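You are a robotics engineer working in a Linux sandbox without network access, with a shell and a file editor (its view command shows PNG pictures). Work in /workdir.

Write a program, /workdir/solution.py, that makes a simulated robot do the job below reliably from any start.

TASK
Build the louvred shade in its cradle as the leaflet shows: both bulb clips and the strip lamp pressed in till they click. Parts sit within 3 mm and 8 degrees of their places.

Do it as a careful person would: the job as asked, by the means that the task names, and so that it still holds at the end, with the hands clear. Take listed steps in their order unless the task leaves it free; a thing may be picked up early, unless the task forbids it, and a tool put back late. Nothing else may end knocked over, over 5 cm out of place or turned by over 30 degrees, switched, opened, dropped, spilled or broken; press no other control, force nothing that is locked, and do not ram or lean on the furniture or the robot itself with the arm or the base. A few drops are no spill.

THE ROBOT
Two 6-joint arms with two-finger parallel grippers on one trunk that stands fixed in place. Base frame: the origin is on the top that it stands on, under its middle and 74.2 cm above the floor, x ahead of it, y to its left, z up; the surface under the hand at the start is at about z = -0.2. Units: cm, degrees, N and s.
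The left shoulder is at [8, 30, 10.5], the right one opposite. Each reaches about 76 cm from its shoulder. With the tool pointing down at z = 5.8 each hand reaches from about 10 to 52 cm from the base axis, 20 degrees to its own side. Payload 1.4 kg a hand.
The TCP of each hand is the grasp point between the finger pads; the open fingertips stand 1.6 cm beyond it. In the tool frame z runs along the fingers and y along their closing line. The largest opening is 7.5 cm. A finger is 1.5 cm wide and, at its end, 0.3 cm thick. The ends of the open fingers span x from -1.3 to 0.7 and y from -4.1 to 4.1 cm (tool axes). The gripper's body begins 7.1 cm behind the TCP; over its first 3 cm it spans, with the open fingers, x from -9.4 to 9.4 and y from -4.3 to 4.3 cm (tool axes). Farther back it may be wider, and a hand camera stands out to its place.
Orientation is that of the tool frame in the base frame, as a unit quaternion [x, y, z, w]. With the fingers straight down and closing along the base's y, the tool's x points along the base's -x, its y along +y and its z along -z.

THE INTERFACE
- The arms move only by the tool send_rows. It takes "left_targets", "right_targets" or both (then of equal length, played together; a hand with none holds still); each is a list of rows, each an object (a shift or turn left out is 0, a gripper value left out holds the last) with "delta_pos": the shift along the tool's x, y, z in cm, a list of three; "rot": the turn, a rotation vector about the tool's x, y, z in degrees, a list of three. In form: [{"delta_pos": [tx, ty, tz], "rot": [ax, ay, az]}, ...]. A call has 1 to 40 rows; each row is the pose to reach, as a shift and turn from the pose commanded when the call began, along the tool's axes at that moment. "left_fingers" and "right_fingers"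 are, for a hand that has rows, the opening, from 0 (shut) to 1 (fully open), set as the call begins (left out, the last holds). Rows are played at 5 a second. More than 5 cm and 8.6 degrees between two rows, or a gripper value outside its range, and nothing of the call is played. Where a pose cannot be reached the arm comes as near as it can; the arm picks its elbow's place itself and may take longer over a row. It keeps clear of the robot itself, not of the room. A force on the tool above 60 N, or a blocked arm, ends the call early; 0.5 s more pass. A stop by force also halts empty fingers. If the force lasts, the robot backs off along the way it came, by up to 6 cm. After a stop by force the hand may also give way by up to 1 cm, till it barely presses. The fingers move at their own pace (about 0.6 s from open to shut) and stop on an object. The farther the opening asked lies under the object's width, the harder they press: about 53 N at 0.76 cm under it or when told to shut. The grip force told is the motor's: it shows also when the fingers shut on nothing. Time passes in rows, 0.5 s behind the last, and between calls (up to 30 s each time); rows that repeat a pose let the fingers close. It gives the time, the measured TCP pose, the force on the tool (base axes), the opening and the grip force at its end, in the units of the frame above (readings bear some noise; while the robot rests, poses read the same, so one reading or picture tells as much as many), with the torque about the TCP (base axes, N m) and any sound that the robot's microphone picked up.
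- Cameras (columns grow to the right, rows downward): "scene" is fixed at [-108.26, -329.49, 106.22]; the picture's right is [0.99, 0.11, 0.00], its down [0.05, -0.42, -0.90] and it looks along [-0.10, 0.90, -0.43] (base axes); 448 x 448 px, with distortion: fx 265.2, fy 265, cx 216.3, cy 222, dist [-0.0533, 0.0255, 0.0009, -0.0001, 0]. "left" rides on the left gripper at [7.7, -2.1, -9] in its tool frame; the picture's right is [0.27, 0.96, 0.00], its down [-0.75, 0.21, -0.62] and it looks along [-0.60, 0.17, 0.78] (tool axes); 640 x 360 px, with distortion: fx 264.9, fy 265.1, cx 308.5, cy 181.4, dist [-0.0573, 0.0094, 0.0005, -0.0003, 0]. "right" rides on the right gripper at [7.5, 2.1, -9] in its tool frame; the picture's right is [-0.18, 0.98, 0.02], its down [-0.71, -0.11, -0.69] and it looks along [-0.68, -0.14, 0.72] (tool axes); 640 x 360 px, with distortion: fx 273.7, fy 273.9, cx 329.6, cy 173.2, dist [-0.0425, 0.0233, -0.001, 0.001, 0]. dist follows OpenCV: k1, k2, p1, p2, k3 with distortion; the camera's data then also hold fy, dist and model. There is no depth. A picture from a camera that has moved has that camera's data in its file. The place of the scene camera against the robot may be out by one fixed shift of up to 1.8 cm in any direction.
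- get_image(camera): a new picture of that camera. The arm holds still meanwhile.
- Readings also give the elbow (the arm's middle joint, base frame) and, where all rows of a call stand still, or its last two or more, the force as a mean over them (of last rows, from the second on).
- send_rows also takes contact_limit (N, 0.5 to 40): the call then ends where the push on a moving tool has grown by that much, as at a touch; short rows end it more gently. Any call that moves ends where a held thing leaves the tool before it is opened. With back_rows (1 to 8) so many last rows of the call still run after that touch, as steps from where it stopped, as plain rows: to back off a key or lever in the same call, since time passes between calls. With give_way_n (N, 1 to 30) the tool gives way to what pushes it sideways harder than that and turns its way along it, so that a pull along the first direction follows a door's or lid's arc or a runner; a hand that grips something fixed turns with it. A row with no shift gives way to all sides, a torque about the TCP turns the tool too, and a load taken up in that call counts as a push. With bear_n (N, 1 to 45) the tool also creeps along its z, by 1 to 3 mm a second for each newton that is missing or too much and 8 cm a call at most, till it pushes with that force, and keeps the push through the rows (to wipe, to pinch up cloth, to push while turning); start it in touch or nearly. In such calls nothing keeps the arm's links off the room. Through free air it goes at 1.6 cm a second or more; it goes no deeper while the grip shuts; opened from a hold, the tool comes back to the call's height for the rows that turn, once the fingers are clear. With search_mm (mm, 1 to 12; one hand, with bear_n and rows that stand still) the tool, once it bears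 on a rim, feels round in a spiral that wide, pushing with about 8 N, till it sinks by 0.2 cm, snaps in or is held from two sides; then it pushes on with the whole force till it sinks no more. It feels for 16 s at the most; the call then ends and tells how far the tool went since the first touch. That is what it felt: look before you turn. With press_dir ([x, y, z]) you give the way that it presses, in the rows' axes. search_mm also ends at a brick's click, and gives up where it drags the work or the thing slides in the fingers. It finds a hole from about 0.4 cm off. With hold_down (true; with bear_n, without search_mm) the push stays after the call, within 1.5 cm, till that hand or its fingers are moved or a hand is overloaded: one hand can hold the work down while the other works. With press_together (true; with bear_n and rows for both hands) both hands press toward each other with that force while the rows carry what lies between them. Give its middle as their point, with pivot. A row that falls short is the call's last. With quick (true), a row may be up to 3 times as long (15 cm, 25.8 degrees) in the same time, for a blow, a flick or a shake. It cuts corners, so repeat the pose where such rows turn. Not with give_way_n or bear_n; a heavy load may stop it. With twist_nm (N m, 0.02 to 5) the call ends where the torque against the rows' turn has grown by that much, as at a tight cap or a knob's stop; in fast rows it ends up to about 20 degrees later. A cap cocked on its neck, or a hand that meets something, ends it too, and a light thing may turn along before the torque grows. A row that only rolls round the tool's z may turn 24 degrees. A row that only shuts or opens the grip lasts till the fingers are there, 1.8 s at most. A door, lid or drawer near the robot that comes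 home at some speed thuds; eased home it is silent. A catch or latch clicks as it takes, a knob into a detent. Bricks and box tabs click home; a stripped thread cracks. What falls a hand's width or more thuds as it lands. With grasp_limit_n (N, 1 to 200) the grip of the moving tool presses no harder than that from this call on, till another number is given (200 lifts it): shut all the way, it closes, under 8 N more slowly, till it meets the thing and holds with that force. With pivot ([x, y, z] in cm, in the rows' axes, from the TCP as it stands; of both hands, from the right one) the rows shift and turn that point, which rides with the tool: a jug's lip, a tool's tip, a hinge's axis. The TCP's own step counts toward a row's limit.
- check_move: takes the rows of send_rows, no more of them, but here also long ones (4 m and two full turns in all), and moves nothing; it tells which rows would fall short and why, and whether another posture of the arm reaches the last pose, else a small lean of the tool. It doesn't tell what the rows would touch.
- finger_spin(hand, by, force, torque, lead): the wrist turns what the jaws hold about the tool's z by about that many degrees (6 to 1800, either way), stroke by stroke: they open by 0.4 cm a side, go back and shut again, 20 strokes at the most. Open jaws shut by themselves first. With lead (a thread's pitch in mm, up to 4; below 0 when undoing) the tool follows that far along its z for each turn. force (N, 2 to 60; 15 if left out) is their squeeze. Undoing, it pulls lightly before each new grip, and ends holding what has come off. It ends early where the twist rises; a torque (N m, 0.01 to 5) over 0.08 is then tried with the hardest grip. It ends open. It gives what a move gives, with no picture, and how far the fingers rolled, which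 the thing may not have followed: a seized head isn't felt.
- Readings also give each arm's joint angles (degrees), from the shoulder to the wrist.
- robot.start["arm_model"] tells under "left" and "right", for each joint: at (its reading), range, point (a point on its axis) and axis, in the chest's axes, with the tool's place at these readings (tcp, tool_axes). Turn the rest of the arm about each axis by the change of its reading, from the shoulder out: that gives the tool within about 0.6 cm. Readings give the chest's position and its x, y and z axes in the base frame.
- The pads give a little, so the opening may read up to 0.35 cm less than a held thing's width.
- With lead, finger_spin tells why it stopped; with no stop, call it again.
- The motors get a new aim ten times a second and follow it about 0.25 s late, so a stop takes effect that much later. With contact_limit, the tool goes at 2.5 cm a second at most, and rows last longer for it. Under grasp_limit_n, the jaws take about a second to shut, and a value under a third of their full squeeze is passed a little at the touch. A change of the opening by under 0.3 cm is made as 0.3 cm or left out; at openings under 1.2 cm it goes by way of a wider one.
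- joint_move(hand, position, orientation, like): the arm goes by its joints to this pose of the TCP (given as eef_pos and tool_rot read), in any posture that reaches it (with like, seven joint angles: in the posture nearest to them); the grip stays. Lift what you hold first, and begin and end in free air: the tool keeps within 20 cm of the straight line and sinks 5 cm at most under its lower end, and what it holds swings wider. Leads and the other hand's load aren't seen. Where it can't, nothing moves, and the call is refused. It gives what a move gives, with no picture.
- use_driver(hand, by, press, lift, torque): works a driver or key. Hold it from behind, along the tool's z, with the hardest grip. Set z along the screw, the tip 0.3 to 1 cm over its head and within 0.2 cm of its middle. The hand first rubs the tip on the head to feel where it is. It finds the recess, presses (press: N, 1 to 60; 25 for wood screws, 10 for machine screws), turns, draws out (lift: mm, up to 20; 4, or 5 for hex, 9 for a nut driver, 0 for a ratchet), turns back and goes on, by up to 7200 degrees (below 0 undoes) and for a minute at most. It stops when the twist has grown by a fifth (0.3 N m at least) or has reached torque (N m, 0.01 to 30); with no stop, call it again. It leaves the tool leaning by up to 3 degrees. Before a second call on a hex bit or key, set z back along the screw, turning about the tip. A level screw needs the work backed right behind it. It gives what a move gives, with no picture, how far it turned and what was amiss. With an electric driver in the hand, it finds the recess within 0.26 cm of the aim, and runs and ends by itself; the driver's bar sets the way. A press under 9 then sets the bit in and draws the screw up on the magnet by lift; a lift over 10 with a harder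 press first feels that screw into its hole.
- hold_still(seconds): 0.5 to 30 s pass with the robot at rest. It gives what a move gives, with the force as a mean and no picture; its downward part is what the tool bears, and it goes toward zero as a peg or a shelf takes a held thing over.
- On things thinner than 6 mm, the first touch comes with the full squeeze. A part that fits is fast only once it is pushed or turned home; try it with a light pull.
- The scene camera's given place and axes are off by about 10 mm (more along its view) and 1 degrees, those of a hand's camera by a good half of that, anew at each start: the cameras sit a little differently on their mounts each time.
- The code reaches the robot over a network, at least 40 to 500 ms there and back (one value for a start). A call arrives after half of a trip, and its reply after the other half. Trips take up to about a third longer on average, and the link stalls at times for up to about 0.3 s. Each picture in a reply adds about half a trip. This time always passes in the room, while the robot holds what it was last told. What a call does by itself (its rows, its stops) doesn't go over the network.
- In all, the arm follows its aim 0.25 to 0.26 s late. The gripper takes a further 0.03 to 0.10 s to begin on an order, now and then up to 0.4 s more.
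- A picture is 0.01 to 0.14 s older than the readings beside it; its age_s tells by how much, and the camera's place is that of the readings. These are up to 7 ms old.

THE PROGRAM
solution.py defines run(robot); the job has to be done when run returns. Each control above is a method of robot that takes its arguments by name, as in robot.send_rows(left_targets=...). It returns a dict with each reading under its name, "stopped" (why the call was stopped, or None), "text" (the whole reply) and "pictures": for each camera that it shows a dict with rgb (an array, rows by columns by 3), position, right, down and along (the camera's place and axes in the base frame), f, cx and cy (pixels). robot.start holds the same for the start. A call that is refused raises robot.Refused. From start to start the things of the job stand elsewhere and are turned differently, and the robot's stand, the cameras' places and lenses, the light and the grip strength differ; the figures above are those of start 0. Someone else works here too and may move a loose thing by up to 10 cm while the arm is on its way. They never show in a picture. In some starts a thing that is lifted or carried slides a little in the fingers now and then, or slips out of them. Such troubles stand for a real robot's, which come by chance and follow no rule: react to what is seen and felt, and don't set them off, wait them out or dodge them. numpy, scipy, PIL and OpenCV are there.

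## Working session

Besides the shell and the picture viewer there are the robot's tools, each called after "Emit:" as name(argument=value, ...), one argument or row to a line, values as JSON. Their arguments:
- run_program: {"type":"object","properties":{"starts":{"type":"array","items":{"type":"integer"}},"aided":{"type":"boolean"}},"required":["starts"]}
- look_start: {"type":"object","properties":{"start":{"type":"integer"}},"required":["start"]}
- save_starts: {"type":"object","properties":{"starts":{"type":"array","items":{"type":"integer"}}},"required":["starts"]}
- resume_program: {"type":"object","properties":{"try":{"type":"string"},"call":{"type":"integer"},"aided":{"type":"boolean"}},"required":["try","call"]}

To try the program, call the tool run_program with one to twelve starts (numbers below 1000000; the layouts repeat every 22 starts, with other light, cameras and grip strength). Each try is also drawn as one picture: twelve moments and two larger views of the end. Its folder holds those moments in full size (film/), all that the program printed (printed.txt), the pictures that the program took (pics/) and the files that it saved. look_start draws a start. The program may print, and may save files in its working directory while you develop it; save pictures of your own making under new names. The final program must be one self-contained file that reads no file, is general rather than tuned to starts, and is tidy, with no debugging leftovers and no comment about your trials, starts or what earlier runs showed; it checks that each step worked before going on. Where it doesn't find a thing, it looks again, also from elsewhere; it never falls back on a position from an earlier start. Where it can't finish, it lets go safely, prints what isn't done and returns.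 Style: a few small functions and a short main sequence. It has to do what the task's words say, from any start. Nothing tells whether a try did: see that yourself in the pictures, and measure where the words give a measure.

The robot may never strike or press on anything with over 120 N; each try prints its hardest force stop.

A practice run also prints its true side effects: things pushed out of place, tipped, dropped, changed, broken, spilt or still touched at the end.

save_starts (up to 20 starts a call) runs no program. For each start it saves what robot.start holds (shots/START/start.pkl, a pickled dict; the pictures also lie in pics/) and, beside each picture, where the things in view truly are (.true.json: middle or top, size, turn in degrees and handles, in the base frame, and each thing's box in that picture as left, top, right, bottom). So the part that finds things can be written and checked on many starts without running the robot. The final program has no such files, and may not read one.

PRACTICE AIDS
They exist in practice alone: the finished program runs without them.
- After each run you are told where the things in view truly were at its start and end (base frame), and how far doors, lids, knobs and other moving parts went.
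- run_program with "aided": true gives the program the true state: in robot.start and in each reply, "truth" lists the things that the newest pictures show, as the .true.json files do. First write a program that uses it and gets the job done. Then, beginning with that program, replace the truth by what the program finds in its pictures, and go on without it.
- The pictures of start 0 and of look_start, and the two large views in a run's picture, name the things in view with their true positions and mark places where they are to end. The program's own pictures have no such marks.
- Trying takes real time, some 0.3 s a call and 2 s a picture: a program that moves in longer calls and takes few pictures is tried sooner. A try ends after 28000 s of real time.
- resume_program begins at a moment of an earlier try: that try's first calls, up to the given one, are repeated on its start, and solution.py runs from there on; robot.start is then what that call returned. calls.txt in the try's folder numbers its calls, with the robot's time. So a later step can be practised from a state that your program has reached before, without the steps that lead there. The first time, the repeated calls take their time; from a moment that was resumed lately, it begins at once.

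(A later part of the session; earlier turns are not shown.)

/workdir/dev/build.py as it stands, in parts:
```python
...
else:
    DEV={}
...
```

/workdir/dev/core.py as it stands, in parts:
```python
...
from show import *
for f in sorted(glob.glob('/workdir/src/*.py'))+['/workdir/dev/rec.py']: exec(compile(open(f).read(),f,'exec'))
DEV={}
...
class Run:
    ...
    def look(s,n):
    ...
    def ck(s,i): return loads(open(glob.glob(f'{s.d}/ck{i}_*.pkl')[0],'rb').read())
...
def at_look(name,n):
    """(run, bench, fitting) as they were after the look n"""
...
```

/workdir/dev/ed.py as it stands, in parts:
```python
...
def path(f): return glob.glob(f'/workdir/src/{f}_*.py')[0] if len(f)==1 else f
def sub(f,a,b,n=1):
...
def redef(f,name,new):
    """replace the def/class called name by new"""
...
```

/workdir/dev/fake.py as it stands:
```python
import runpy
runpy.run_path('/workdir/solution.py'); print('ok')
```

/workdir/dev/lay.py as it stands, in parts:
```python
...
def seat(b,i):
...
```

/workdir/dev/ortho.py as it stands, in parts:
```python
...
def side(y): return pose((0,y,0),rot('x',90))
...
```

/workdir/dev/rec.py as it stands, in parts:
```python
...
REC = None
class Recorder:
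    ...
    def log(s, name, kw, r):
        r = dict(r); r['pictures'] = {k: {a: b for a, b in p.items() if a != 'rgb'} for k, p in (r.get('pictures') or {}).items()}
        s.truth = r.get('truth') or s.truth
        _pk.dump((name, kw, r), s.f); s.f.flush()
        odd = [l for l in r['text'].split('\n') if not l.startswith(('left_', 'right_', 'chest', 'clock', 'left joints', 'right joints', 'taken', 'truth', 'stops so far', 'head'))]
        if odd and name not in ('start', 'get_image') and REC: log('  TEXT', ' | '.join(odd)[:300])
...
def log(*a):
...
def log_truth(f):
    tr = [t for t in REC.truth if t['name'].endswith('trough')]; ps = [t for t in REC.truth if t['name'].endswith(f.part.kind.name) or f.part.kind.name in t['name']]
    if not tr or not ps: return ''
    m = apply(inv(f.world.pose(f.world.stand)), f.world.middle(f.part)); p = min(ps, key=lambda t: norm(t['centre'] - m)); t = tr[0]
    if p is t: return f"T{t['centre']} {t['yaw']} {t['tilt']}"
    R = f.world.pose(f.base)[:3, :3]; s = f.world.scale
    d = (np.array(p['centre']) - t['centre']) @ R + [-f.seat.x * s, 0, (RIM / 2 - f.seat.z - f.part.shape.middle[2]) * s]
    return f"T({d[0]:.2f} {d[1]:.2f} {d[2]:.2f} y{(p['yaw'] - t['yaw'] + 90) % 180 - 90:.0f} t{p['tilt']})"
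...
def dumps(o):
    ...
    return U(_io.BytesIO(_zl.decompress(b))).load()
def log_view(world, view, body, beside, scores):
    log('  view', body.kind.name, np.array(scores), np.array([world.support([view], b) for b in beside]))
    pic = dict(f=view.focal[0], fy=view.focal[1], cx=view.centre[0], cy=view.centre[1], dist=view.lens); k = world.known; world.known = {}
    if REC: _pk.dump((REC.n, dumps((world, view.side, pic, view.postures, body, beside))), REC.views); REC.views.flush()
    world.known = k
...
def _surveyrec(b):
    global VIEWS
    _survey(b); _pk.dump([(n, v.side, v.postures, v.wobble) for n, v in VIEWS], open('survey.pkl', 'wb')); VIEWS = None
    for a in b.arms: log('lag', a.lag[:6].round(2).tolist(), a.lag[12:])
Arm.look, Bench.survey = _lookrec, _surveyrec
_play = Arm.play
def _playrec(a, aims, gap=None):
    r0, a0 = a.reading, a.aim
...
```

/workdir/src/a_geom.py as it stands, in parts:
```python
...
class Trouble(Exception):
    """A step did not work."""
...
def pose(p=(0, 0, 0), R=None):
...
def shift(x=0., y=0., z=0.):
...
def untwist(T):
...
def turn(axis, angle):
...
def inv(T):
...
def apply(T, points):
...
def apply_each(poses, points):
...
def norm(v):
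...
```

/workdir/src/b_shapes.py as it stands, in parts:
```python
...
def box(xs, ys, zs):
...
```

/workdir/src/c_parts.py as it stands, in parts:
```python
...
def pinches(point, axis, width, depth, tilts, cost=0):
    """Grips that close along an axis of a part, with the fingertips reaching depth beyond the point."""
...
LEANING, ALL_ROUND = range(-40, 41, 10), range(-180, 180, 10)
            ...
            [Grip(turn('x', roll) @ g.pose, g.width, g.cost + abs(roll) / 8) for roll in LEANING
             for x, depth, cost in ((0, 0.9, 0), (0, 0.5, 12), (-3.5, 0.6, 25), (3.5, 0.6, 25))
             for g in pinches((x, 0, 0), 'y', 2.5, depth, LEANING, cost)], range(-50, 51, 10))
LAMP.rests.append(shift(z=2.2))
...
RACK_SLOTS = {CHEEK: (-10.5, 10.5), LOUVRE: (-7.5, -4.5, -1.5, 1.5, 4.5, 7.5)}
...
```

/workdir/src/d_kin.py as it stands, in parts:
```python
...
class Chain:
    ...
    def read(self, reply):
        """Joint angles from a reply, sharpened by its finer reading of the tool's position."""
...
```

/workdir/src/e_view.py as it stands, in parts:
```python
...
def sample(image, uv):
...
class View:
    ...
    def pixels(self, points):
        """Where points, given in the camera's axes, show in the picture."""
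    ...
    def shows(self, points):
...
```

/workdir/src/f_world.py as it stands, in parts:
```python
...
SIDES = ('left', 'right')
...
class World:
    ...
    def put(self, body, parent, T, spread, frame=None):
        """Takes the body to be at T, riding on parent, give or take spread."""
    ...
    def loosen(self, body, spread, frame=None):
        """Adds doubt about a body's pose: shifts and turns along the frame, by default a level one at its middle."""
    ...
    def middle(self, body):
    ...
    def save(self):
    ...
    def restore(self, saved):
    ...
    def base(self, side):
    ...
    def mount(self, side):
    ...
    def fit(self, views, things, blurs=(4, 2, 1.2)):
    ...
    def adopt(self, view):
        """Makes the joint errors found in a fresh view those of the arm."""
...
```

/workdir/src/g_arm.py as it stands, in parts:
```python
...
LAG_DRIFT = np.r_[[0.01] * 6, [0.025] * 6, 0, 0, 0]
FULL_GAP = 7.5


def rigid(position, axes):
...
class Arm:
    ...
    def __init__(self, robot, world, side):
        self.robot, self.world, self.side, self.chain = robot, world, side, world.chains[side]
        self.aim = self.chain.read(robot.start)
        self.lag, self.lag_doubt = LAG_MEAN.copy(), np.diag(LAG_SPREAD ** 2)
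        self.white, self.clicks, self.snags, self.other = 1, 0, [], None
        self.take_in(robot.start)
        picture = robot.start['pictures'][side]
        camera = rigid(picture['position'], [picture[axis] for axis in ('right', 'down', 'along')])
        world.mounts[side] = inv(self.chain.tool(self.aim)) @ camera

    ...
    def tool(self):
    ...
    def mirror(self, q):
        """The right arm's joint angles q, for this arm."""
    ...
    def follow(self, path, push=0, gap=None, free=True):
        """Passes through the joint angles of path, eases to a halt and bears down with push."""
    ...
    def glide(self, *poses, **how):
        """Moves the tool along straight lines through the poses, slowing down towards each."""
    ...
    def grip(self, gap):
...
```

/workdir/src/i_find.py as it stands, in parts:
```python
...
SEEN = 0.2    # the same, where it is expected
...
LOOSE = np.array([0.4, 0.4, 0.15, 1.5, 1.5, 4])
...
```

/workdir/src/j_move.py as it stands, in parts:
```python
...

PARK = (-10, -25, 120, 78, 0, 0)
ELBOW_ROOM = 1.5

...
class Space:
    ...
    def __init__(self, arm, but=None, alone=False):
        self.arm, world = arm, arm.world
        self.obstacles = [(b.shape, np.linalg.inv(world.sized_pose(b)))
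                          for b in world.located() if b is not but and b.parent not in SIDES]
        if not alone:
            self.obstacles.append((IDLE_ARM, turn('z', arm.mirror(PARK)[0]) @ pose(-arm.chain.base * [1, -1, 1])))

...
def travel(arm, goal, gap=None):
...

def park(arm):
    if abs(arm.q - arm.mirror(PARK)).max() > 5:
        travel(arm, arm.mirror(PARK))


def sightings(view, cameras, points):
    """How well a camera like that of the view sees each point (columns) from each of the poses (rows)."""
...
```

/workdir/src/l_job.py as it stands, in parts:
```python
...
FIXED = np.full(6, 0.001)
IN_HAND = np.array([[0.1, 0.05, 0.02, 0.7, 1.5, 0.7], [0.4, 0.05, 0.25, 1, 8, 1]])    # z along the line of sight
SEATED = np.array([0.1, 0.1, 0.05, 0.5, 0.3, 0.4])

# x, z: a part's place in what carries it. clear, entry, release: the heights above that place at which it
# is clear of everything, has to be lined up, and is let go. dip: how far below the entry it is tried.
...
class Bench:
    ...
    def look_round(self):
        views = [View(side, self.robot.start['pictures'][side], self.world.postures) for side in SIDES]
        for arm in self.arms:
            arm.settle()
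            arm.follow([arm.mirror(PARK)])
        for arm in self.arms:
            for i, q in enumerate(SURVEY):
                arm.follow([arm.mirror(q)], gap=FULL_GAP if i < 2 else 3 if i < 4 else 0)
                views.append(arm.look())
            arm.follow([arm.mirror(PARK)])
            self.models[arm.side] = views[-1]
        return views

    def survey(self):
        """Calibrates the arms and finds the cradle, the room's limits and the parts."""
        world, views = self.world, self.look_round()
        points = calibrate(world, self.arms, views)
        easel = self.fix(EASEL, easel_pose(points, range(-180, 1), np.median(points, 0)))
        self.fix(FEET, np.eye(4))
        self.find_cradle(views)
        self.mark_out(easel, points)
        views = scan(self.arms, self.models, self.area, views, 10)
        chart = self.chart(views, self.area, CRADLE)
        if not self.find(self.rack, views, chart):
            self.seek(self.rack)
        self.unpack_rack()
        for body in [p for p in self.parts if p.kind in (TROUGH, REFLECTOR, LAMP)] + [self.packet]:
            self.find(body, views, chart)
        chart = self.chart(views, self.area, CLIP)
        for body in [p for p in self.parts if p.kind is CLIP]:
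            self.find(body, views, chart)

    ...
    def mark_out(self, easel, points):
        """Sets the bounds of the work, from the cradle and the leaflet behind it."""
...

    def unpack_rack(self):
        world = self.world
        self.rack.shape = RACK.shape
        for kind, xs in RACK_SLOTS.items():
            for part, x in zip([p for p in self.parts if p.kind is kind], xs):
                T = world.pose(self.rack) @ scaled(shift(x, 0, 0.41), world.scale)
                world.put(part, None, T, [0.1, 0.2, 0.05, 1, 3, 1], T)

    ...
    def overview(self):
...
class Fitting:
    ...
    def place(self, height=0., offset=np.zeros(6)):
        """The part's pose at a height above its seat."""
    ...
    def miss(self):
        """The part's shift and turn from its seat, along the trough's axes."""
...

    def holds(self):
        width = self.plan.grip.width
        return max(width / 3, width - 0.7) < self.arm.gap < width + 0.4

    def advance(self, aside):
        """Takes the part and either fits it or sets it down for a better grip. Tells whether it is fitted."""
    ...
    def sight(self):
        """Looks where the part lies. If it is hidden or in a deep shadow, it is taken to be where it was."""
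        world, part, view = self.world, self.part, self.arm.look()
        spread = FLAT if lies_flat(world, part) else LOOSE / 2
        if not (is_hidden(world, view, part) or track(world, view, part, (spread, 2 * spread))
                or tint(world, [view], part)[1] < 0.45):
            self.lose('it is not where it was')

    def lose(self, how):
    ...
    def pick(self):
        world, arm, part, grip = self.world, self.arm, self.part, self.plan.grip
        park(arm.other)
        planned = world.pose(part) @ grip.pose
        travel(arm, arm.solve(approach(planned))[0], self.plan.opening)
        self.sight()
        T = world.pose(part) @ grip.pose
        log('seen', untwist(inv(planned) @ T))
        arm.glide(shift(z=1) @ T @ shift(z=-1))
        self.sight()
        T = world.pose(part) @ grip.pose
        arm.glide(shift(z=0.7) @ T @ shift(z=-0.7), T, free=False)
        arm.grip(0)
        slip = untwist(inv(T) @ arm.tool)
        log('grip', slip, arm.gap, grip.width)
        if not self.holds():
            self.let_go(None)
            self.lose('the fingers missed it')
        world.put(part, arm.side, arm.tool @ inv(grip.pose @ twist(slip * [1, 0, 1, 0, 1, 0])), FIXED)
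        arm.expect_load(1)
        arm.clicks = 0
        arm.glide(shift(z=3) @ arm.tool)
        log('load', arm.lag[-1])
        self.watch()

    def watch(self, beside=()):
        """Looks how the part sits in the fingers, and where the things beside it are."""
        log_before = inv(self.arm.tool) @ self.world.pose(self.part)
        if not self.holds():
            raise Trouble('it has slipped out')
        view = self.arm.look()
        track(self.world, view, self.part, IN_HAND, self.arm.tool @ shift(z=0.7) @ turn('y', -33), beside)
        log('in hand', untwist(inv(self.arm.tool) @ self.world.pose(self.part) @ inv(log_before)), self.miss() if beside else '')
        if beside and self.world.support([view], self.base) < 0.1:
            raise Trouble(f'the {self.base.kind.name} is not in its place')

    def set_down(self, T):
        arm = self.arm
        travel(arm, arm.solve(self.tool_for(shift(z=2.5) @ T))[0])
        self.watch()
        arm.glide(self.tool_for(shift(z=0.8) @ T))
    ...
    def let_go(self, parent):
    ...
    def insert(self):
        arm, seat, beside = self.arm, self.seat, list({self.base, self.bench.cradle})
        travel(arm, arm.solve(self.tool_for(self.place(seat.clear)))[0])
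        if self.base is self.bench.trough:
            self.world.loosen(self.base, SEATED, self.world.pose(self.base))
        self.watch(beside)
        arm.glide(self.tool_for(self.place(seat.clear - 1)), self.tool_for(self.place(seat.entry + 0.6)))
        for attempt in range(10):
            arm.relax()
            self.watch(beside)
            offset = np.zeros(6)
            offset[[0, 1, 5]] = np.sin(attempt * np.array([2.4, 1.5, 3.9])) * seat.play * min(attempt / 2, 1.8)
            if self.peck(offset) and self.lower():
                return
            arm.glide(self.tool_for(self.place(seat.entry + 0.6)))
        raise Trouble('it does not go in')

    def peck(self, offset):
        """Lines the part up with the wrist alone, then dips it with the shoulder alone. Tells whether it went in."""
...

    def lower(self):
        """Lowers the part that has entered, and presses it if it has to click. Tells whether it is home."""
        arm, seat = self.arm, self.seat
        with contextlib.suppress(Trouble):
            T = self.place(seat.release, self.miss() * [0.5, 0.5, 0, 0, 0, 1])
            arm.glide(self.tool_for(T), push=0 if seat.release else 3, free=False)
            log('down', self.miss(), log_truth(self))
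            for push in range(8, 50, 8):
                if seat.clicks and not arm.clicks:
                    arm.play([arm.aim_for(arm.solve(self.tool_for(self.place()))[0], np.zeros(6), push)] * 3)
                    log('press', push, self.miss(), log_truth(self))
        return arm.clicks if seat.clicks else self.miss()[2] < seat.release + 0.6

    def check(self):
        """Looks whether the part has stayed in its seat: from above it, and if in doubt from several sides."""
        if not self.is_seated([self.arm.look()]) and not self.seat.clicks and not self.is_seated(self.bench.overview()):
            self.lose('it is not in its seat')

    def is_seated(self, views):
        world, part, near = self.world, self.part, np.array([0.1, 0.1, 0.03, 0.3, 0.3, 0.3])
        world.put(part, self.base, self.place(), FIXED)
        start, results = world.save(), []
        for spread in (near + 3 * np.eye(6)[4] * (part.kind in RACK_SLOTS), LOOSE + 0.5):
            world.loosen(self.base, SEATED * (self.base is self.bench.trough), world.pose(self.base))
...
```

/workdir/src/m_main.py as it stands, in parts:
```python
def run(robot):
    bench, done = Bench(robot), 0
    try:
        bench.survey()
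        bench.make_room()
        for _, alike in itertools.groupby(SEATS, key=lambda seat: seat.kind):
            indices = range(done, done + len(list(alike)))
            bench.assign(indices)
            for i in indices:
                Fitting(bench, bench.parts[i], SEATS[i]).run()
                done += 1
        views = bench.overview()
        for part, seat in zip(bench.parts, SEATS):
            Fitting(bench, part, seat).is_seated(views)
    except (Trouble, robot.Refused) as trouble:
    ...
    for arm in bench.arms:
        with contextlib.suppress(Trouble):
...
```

View /workdir/pics/m.png

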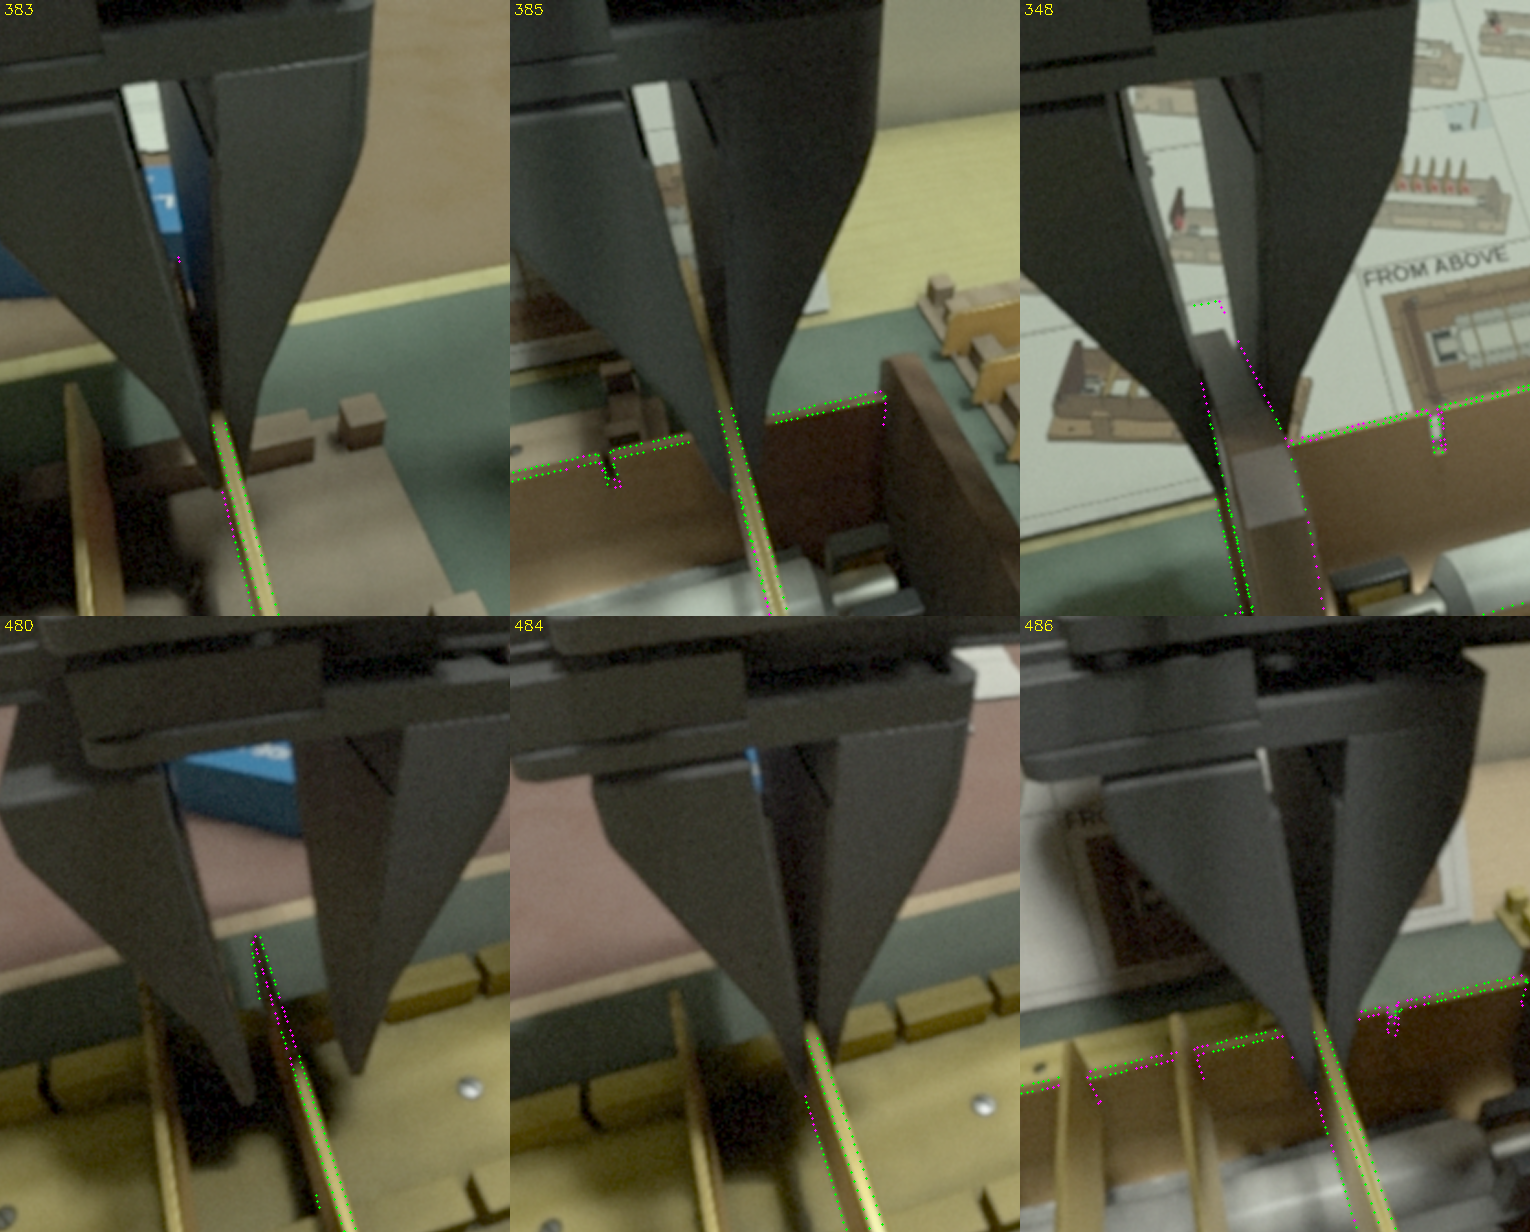

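```bash
cd /workdir && for s in 5 6 14 21; do echo "-- $s"; tail -14 runs/017_start$s/log.txt | awk '/check/{gsub(/[][]/,""); printf "%s%s(%s %s|%s %s) ", substr($3,1,3),$4,$5,$6,$7,$8}' | sed 's/0\././g'; echo; done
cat > dev/t13.py <<'E'
exec(open('/workdir/dev/core.py').read())
for r in ('017_start5','017_start6','017_start14','017_start21'):
    b=Run(r).ck(7); W=b.world
    pts=apply(W.pose(b.cradle),box(np.arange(-14,15,2),(-5,0,5),(4,7,10)))
    for a in b.arms:
        qs=[a.mirror([*PARK[:3],q4,q5,q6]) for q4 in (60,70,80) for q5 in (-15,0,15) for q6 in range(-110,111,10)]
        C=np.array([W.base(a.side)@a.chain.tool(q)@W.mount(a.side) for q in qs]); v=b.models[a.side]
        loc=apply_each(np.linalg.inv(C),pts); s=(sample(v.edges[3],v.pixels(loc))*v.shows(loc)).mean(1)
        print(r,a.side,[(a.mirror(qs[i])[3:].astype(int).tolist(),round(s[i],2),round(norm(loc[i]).mean())) for i in np.argsort(-s)[:4]], C[s.argmax()][:3,3].round())
E
python dev/t13.py
```

```text
-- 5
tro4(.55 .10|.55 .11) ref4(.34 .07|.34 .16) cli4(.36 .02|.23 1.83) cli4(.26 .02|.26 .14) lam4(.35 .11|.34 .34) che4(.45 .05|.46 .09) che4(.63 .04|.62 .10) lou4(.50 .13|.50 .14) lou4(.51 .08|.51 .10) lou4(.51 .05|.51 .05) lou4(.49 .04|.49 .11) lou4(.44 .06|.43 .10) lou4(.47 .07|.47 .09) 
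-- 6
tro4(.49 .11|.49 .13) ref4(.44 .19|.45 .29) cli4(.35 .09|.39 .26) cli4(.32 .08|.33 1.29) lam4(.28 .06|.28 .21) che4(.55 .07|.55 .10) che4(.60 .06|.60 .07) lou4(.51 .07|.51 .10) lou4(.46 .10|.46 .11) lou4(.48 .04|.47 .04) lou4(.51 .06|.51 .06) lou4(.49 .06|.49 .07) lou4(.47 .07|.47 .08) 
-- 14
tro4(.46 .14|.46 .15) ref4(.39 .11|.38 .37) cli4(.42 .06|.43 .17) cli4(.24 .04|.16 2.30) lam4(.28 .15|.28 .36) che4(.62 .06|.62 .16) che4(.63 .09|.63 .13) lou4(.50 .14|.50 .18) lou4(.53 .40|.54 .88) lou4(.49 .09|.48 .13) lou4(.47 .09|.48 .12) lou4(.43 .06|.41 .15) lou4(.43 .03|.43 .12) 
-- 21
tro4(.55 .11|.55 .17) ref4(.43 .18|.42 .47) cli4(.48 .05|.48 .15) cli4(.34 .04|.16 1.53) lam4(.30 .09|.30 .27) che4(.64 .06|.64 .11) che4(.55 .05|.54 .11) lou4(.59 .13|.57 .15) lou4(.59 .09|.59 .10) lou4(.59 .09|.58 .11) lou4(.52 .19|.52 .22) lou4(.51 .14|.50 .18) lou4(.54 .05|.53 .15) 
017_start5 left [([60, -15, -40], np.float64(1.0), 53), ([60, -15, -50], np.float64(1.0), 54), ([60, -15, -60], np.float64(1.0), 55), ([60, -15, -70], np.float64(1.0), 56)] [22. 41. 21.]
017_start5 right [([60, -15, -40], np.float64(0.99), 35), ([60, -15, -30], np.float64(0.99), 34), ([60, 0, -50], np.float64(0.99), 39), ([60, -15, -50], np.float64(0.98), 36)] [ 19. -36.  19.]
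017_start6 left [([60, -15, -60], np.float64(1.0), 45), ([60, -15, -70], np.float64(1.0), 46), ([70, -15, -50], np.float64(1.0), 45), ([80, -15, -40], np.float64(0.99), 46)] [23. 41. 21.]
017_start6 right [([60, -15, -50], np.float64(1.0), 43), ([60, -15, -60], np.float64(1.0), 44), ([70, -15, -40], np.float64(1.0), 43), ([60, -15, -70], np.float64(0.99), 45)] [ 20. -40.  20.]
017_start14 left [([80, -15, 70], np.float64(0.98), 32), ([80, -15, 80], np.float64(0.98), 31), ([60, -15, -20], np.float64(0.95), 28), ([60, -15, -10], np.float64(0.95), 29)] [22. 19. 27.]
017_start14 right [([60, -15, -60], np.float64(1.0), 76), ([70, -15, -50], np.float64(1.0), 75), ([80, -15, -50], np.float64(1.0), 76), ([70, -15, -60], np.float64(0.99), 76)] [ 23. -39.  20.]
017_start21 left [([60, -15, -50], np.float64(1.0), 38), ([80, -15, -10], np.float64(1.0), 38), ([70, -15, -30], np.float64(0.99), 38), ([70, -15, -20], np.float64(0.99), 37)] [18. 39. 19.]
017_start21 right [([60, -15, -60], np.float64(1.0), 55), ([60, -15, -50], np.float64(1.0), 54), ([60, -15, -70], np.float64(1.0), 56), ([70, -15, -40], np.float64(1.0), 53)] [ 21. -42.  22.]
```

```bash
cd /workdir && python - <<'E'
import sys; sys.path.insert(0,'dev')
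from ed import *
sub('c','''             for x, depth, cost in ((0, 0.9, 0), (0, 0.5, 12), (-3.5, 0.6, 25), (3.5, 0.6, 25))
             for g in pinches((x, 0, 0), 'y', 2.5, depth, LEANING, cost)], range(-50, 51, 10))''',
'''             for x in (-3.5, 0, 3.5) for g in pinches((x, 0, 0), 'y', 2.5, 0.85 - abs(roll) / 90, LEANING, 7 * abs(x))],
            range(-50, 51, 10))''')
redef('i','track','''
def track(world, views, body, spreads, frame=None, beside=()):
    """Refits a body and those beside it to fresh views. Tells whether the body is seen.

    It is taken to have shifted, by the small or the large one of the spreads, only if that fits clearly better.
    """
    start, results = world.save(), []
    for spread, blurs in zip((np.zeros(6), *spreads), ((4, 2, 1.2), (4, 2, 1.2), (12, 7, 4, 2, 1.2))):
        world.restore(start)
        world.loosen(body, spread, frame)
        world.fit(views, [body, *beside] if results or body.parent not in SIDES else beside, blurs)
        support = np.mean([world.support([view], body) for view in views])
        for view in views:
            world.adopt(view)
        results.append((support - 0.04 * len(results), world.save()))
    score, state = max(results, key=lambda r: r[0])
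    world.restore(state if score > SEEN else results[0][1] if beside else start)
    log_view(world, views, body, beside, [r[0] for r in results], start)
    return score > SEEN
''')
sub('g',"self.white, self.clicks, self.snags, self.other = 1, 0, [], None","self.white, self.clicks, self.snags, self.other, self.rest = 1, 0, [], None, self.mirror(PARK)")
sub('g',"FULL_GAP = 7.5\n","FULL_GAP = 7.5\nPARK = (-10, -25, 120, 78, 0, 0)\n")
sub('j',"PARK = (-10, -25, 120, 78, 0, 0)\n","")
sub('j',"turn('z', arm.mirror(PARK)[0])","turn('z', arm.rest[0])")
redef('j','park','''
def park(arm):
    if abs(arm.q - arm.rest).max() > 5:
        travel(arm, arm.rest, None if arm.held else 0)
''')
sub('l',"arm.follow([arm.mirror(PARK)])","arm.follow([arm.rest])",2)
sub('l',"        self.mark_out(easel, points)\n","        self.mark_out(easel, points)\n        self.face_cradle()\n")
sub('l','''    def unpack_rack(self):''','''    def face_cradle(self):
        """Turns the wrists in the arms' resting postures so that an idle camera sees the work from the side."""
        world = self.world
        points = apply(world.pose(self.cradle), box(range(-16, 17, 4), (-6, 0, 6), (2, 7, 12)))
        for arm in self.arms:
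            options = [arm.mirror([*PARK[:3], 70, 0, roll]) for roll in range(-100, 101, 10)]
            cameras = world.base(arm.side) @ np.array([arm.chain.tool(q) for q in options]) @ world.mount(arm.side)
            arm.rest = options[np.sum(sightings(self.models[arm.side], cameras, points) ** 0.2, 1).argmax()]

    def unpack_rack(self):''')
redef('l','holds','''
    def holds(self):
        width = self.plan.grip.width
        return self.arm.squeeze > 10 and max(width / 3, width - 0.7) < self.arm.gap < width + 0.15
''')
sub('l',"track(world, view, part, (spread, 2 * spread))","track(world, [view], part, (spread, 2 * spread))")
sub('l','''        arm.grip(0)
        slip =''','''        if norm(arm.tool[:3, 3] - T[:3, 3]) > 0.35:
            arm.glide(T, free=False)
        arm.grip(0)
        slip =''')
sub('l','''        arm.glide(shift(z=3) @ arm.tool)
        log('load', arm.lag[-1])
''','''        arm.glide(shift(z=3) @ arm.tool)
        log('load', arm.lag[-1])
        if arm.tool[2, 3] < T[2, 3] + 1:
            self.let_go(None)
            self.lose('it is stuck')
''')
redef('l','watch','''
    def watch(self, beside=()):
        """Looks how the part sits in the fingers, and where the things beside it are.

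        A hand sees its plate edge on, so the other hand looks too.
        """
        log_before = inv(self.arm.tool) @ self.world.pose(self.part)
        if not self.holds():
            raise Trouble('it has slipped out')
        views = [self.arm.look(), *([self.arm.other.look()] if beside and self.part.kind in RACK_SLOTS else [])]
        track(self.world, views, self.part, IN_HAND, self.arm.tool @ shift(z=0.7) @ turn('y', -33), beside)
        log('in hand', untwist(inv(self.arm.tool) @ self.world.pose(self.part) @ inv(log_before)), *([self.miss(), log_truth(self)] if beside else []))
        if beside and self.world.support(views, self.base) < 0.1:
            raise Trouble(f'the {self.base.kind.name} is not in its place')
''')
sub('l',"if self.peck(offset) and self.lower():","if self.peck(offset) and self.lower(min(0.4 + 0.15 * attempt, 0.95)):")
sub('l',"def lower(self):","def lower(self, leeway):")
sub('l',"else self.miss()[2] < seat.release + 0.6","else norm(self.miss()[1:3] - [0, seat.release]) < leeway")
redef('l','check','''
    def check(self):
        """Looks whether the part has stayed in its seat: from where the hands are, and if in doubt from several sides."""
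        if self.seat.clicks or self.error([arm.look() for arm in self.arms]) < TOLERANCE / 2:
            return
        error = self.error(self.bench.overview())
        if error > TOLERANCE:
            self.lost = error > 1
            raise Trouble('it is not in its seat')
''')
redef('l','is_seated','''
    def error(self, views):
        """How far the part is seen from its place, beyond what its seat allows. It is taken to be where it is seen."""
        world, part, plate = self.world, self.part, self.part.kind in RACK_SLOTS
        world.put(part, self.base, self.place(), FIXED)
        start, results = world.save(), []
        for spread, blurs in ((SEATED + plate * np.array([0, 0.2, 0.15, 1, 3, 0]), (4, 2, 1.2)), (LOOSE + 0.5, (12, 7, 4, 2, 1.2))):
            world.restore(start)
            world.loosen(self.base, SEATED * (self.base is self.bench.trough), world.pose(self.base))
            world.loosen(part, spread, world.pose(part))
            world.fit(views, [part, self.base], blurs)
            results.append((world.support(views, part) * 0.7 ** len(results), world.save()))
        support, state = max(results, key=lambda r: r[0])
        world.restore(state)
        off = apply(inv(self.place()), world.middle(part)) - part.shape.middle * world.scale
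        log('check', part.kind.name, len(views), np.array([r[0] for r in results]), self.twin[:3, :3] @ off, log_truth(self))
        error = norm(np.maximum(abs(off) - ([0.1, 0, 0] if plate else 0.15), 0)) if support > 0.15 else np.inf
        if error < TOLERANCE and part is not self.bench.trough:
            world.put(part, self.base, self.place(), FIXED)
        return error
''')
sub('l',"SEATED = np.array([0.1, 0.1, 0.05, 0.5, 0.3, 0.4])\n","SEATED = np.array([0.1, 0.1, 0.05, 0.5, 0.3, 0.4])\nTOLERANCE = 0.25\n")
sub('m',"is_seated(views)","error(views)")
redef('dev/rec.py','log_view','''
def log_view(world, views, body, beside, scores, start):
    log('  view', body.kind.name, np.array(scores), *[np.array([world.support([view], b) for b in [body] * (len(views) > 1) + list(beside)]) for view in views])
    k = world.known; world.known = {}; world.before = (start[0], start[1].astype(np.float32))
    for i, view in enumerate(views):
        pic = dict(f=view.focal[0], fy=view.focal[1], cx=view.centre[0], cy=view.centre[1], dist=view.lens)
        if REC: _pk.dump((REC.n - len(views) + 1 + i, dumps((world, view.side, pic, view.postures, body, beside))), REC.views); REC.views.flush()
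    world.known = k; world.before = None
''')
sub('dev/rec.py',"R = f.world.pose(f.base)[:3, :3]; s = f.world.scale","R = getattr(f.world, 'gauge', np.eye(3)) @ f.world.pose(f.base)[:3, :3]; s = f.world.scale")
sub('dev/rec.py',"        s.truth = r.get('truth') or s.truth\n","        s.truth = s.truth if name == 'get_image' and s.truth else r.get('truth') or s.truth\n        s.seen = (s.__dict__.get('seen', []) + (r.get('truth') or []))[:3000]\n")
sub('dev/rec.py',"VIEWS = None\n","""VIEWS = None
    pairs = [(m, min((t['centre'] for t in REC.seen if p.kind.name in t['name']), key=lambda c: norm(c - m), default=m + 9)) for p in b.parts + [b.packet] if p.home is not None for m in [b.world.middle(p)]]
    pairs = np.array([p for p in pairs if norm(p[0] - p[1]) < 3.5])
    if len(pairs) > 4: pairs -= pairs.mean(0); pairs[..., 2] = 0; g = Rotation.align_vectors(pairs[:, 1], pairs[:, 0])[0]; b.world.gauge = g.as_matrix(); log('gauge', g.as_rotvec(degrees=True))
""")
E
grep -n "track(\|PARK" src/*.py | cut -c1-120; python dev/build.py dev troubles=5 && python dev/fake.py; cat > dev/t11.py <<'E'
exec(open('/workdir/dev/core.py').read())
R,b,f=at_look('017_start14',385-2) if 0 else (None,Run('017_start14').ck(7),None)
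b.face_cradle(); print([a.rest for a in b.arms])
E
python dev/t11.py
```

```text
src/g_arm.py:9:PARK = (-10, -25, 120, 78, 0, 0)
src/g_arm.py:23:        self.white, self.clicks, self.snags, self.other, self.rest = 1, 0, [], None, self.mirror(PARK)
src/i_find.py:182:def track(world, views, body, spreads, frame=None, beside=()):
src/l_job.py:122:            options = [arm.mirror([*PARK[:3], 70, 0, roll]) for roll in range(-100, 101, 10)]
src/l_job.py:299:        if not (is_hidden(world, view, part) or track(world, [view], part, (spread, 2 * spread))
src/l_job.py:346:        track(self.world, views, self.part, IN_HAND, self.arm.tool @ shift(z=0.7) @ turn('y', -33), bes
ok
[array([ 10., -25., 120.,  70.,  -0., -80.]), array([-10., -25., 120.,  70.,   0., -50.])]
```

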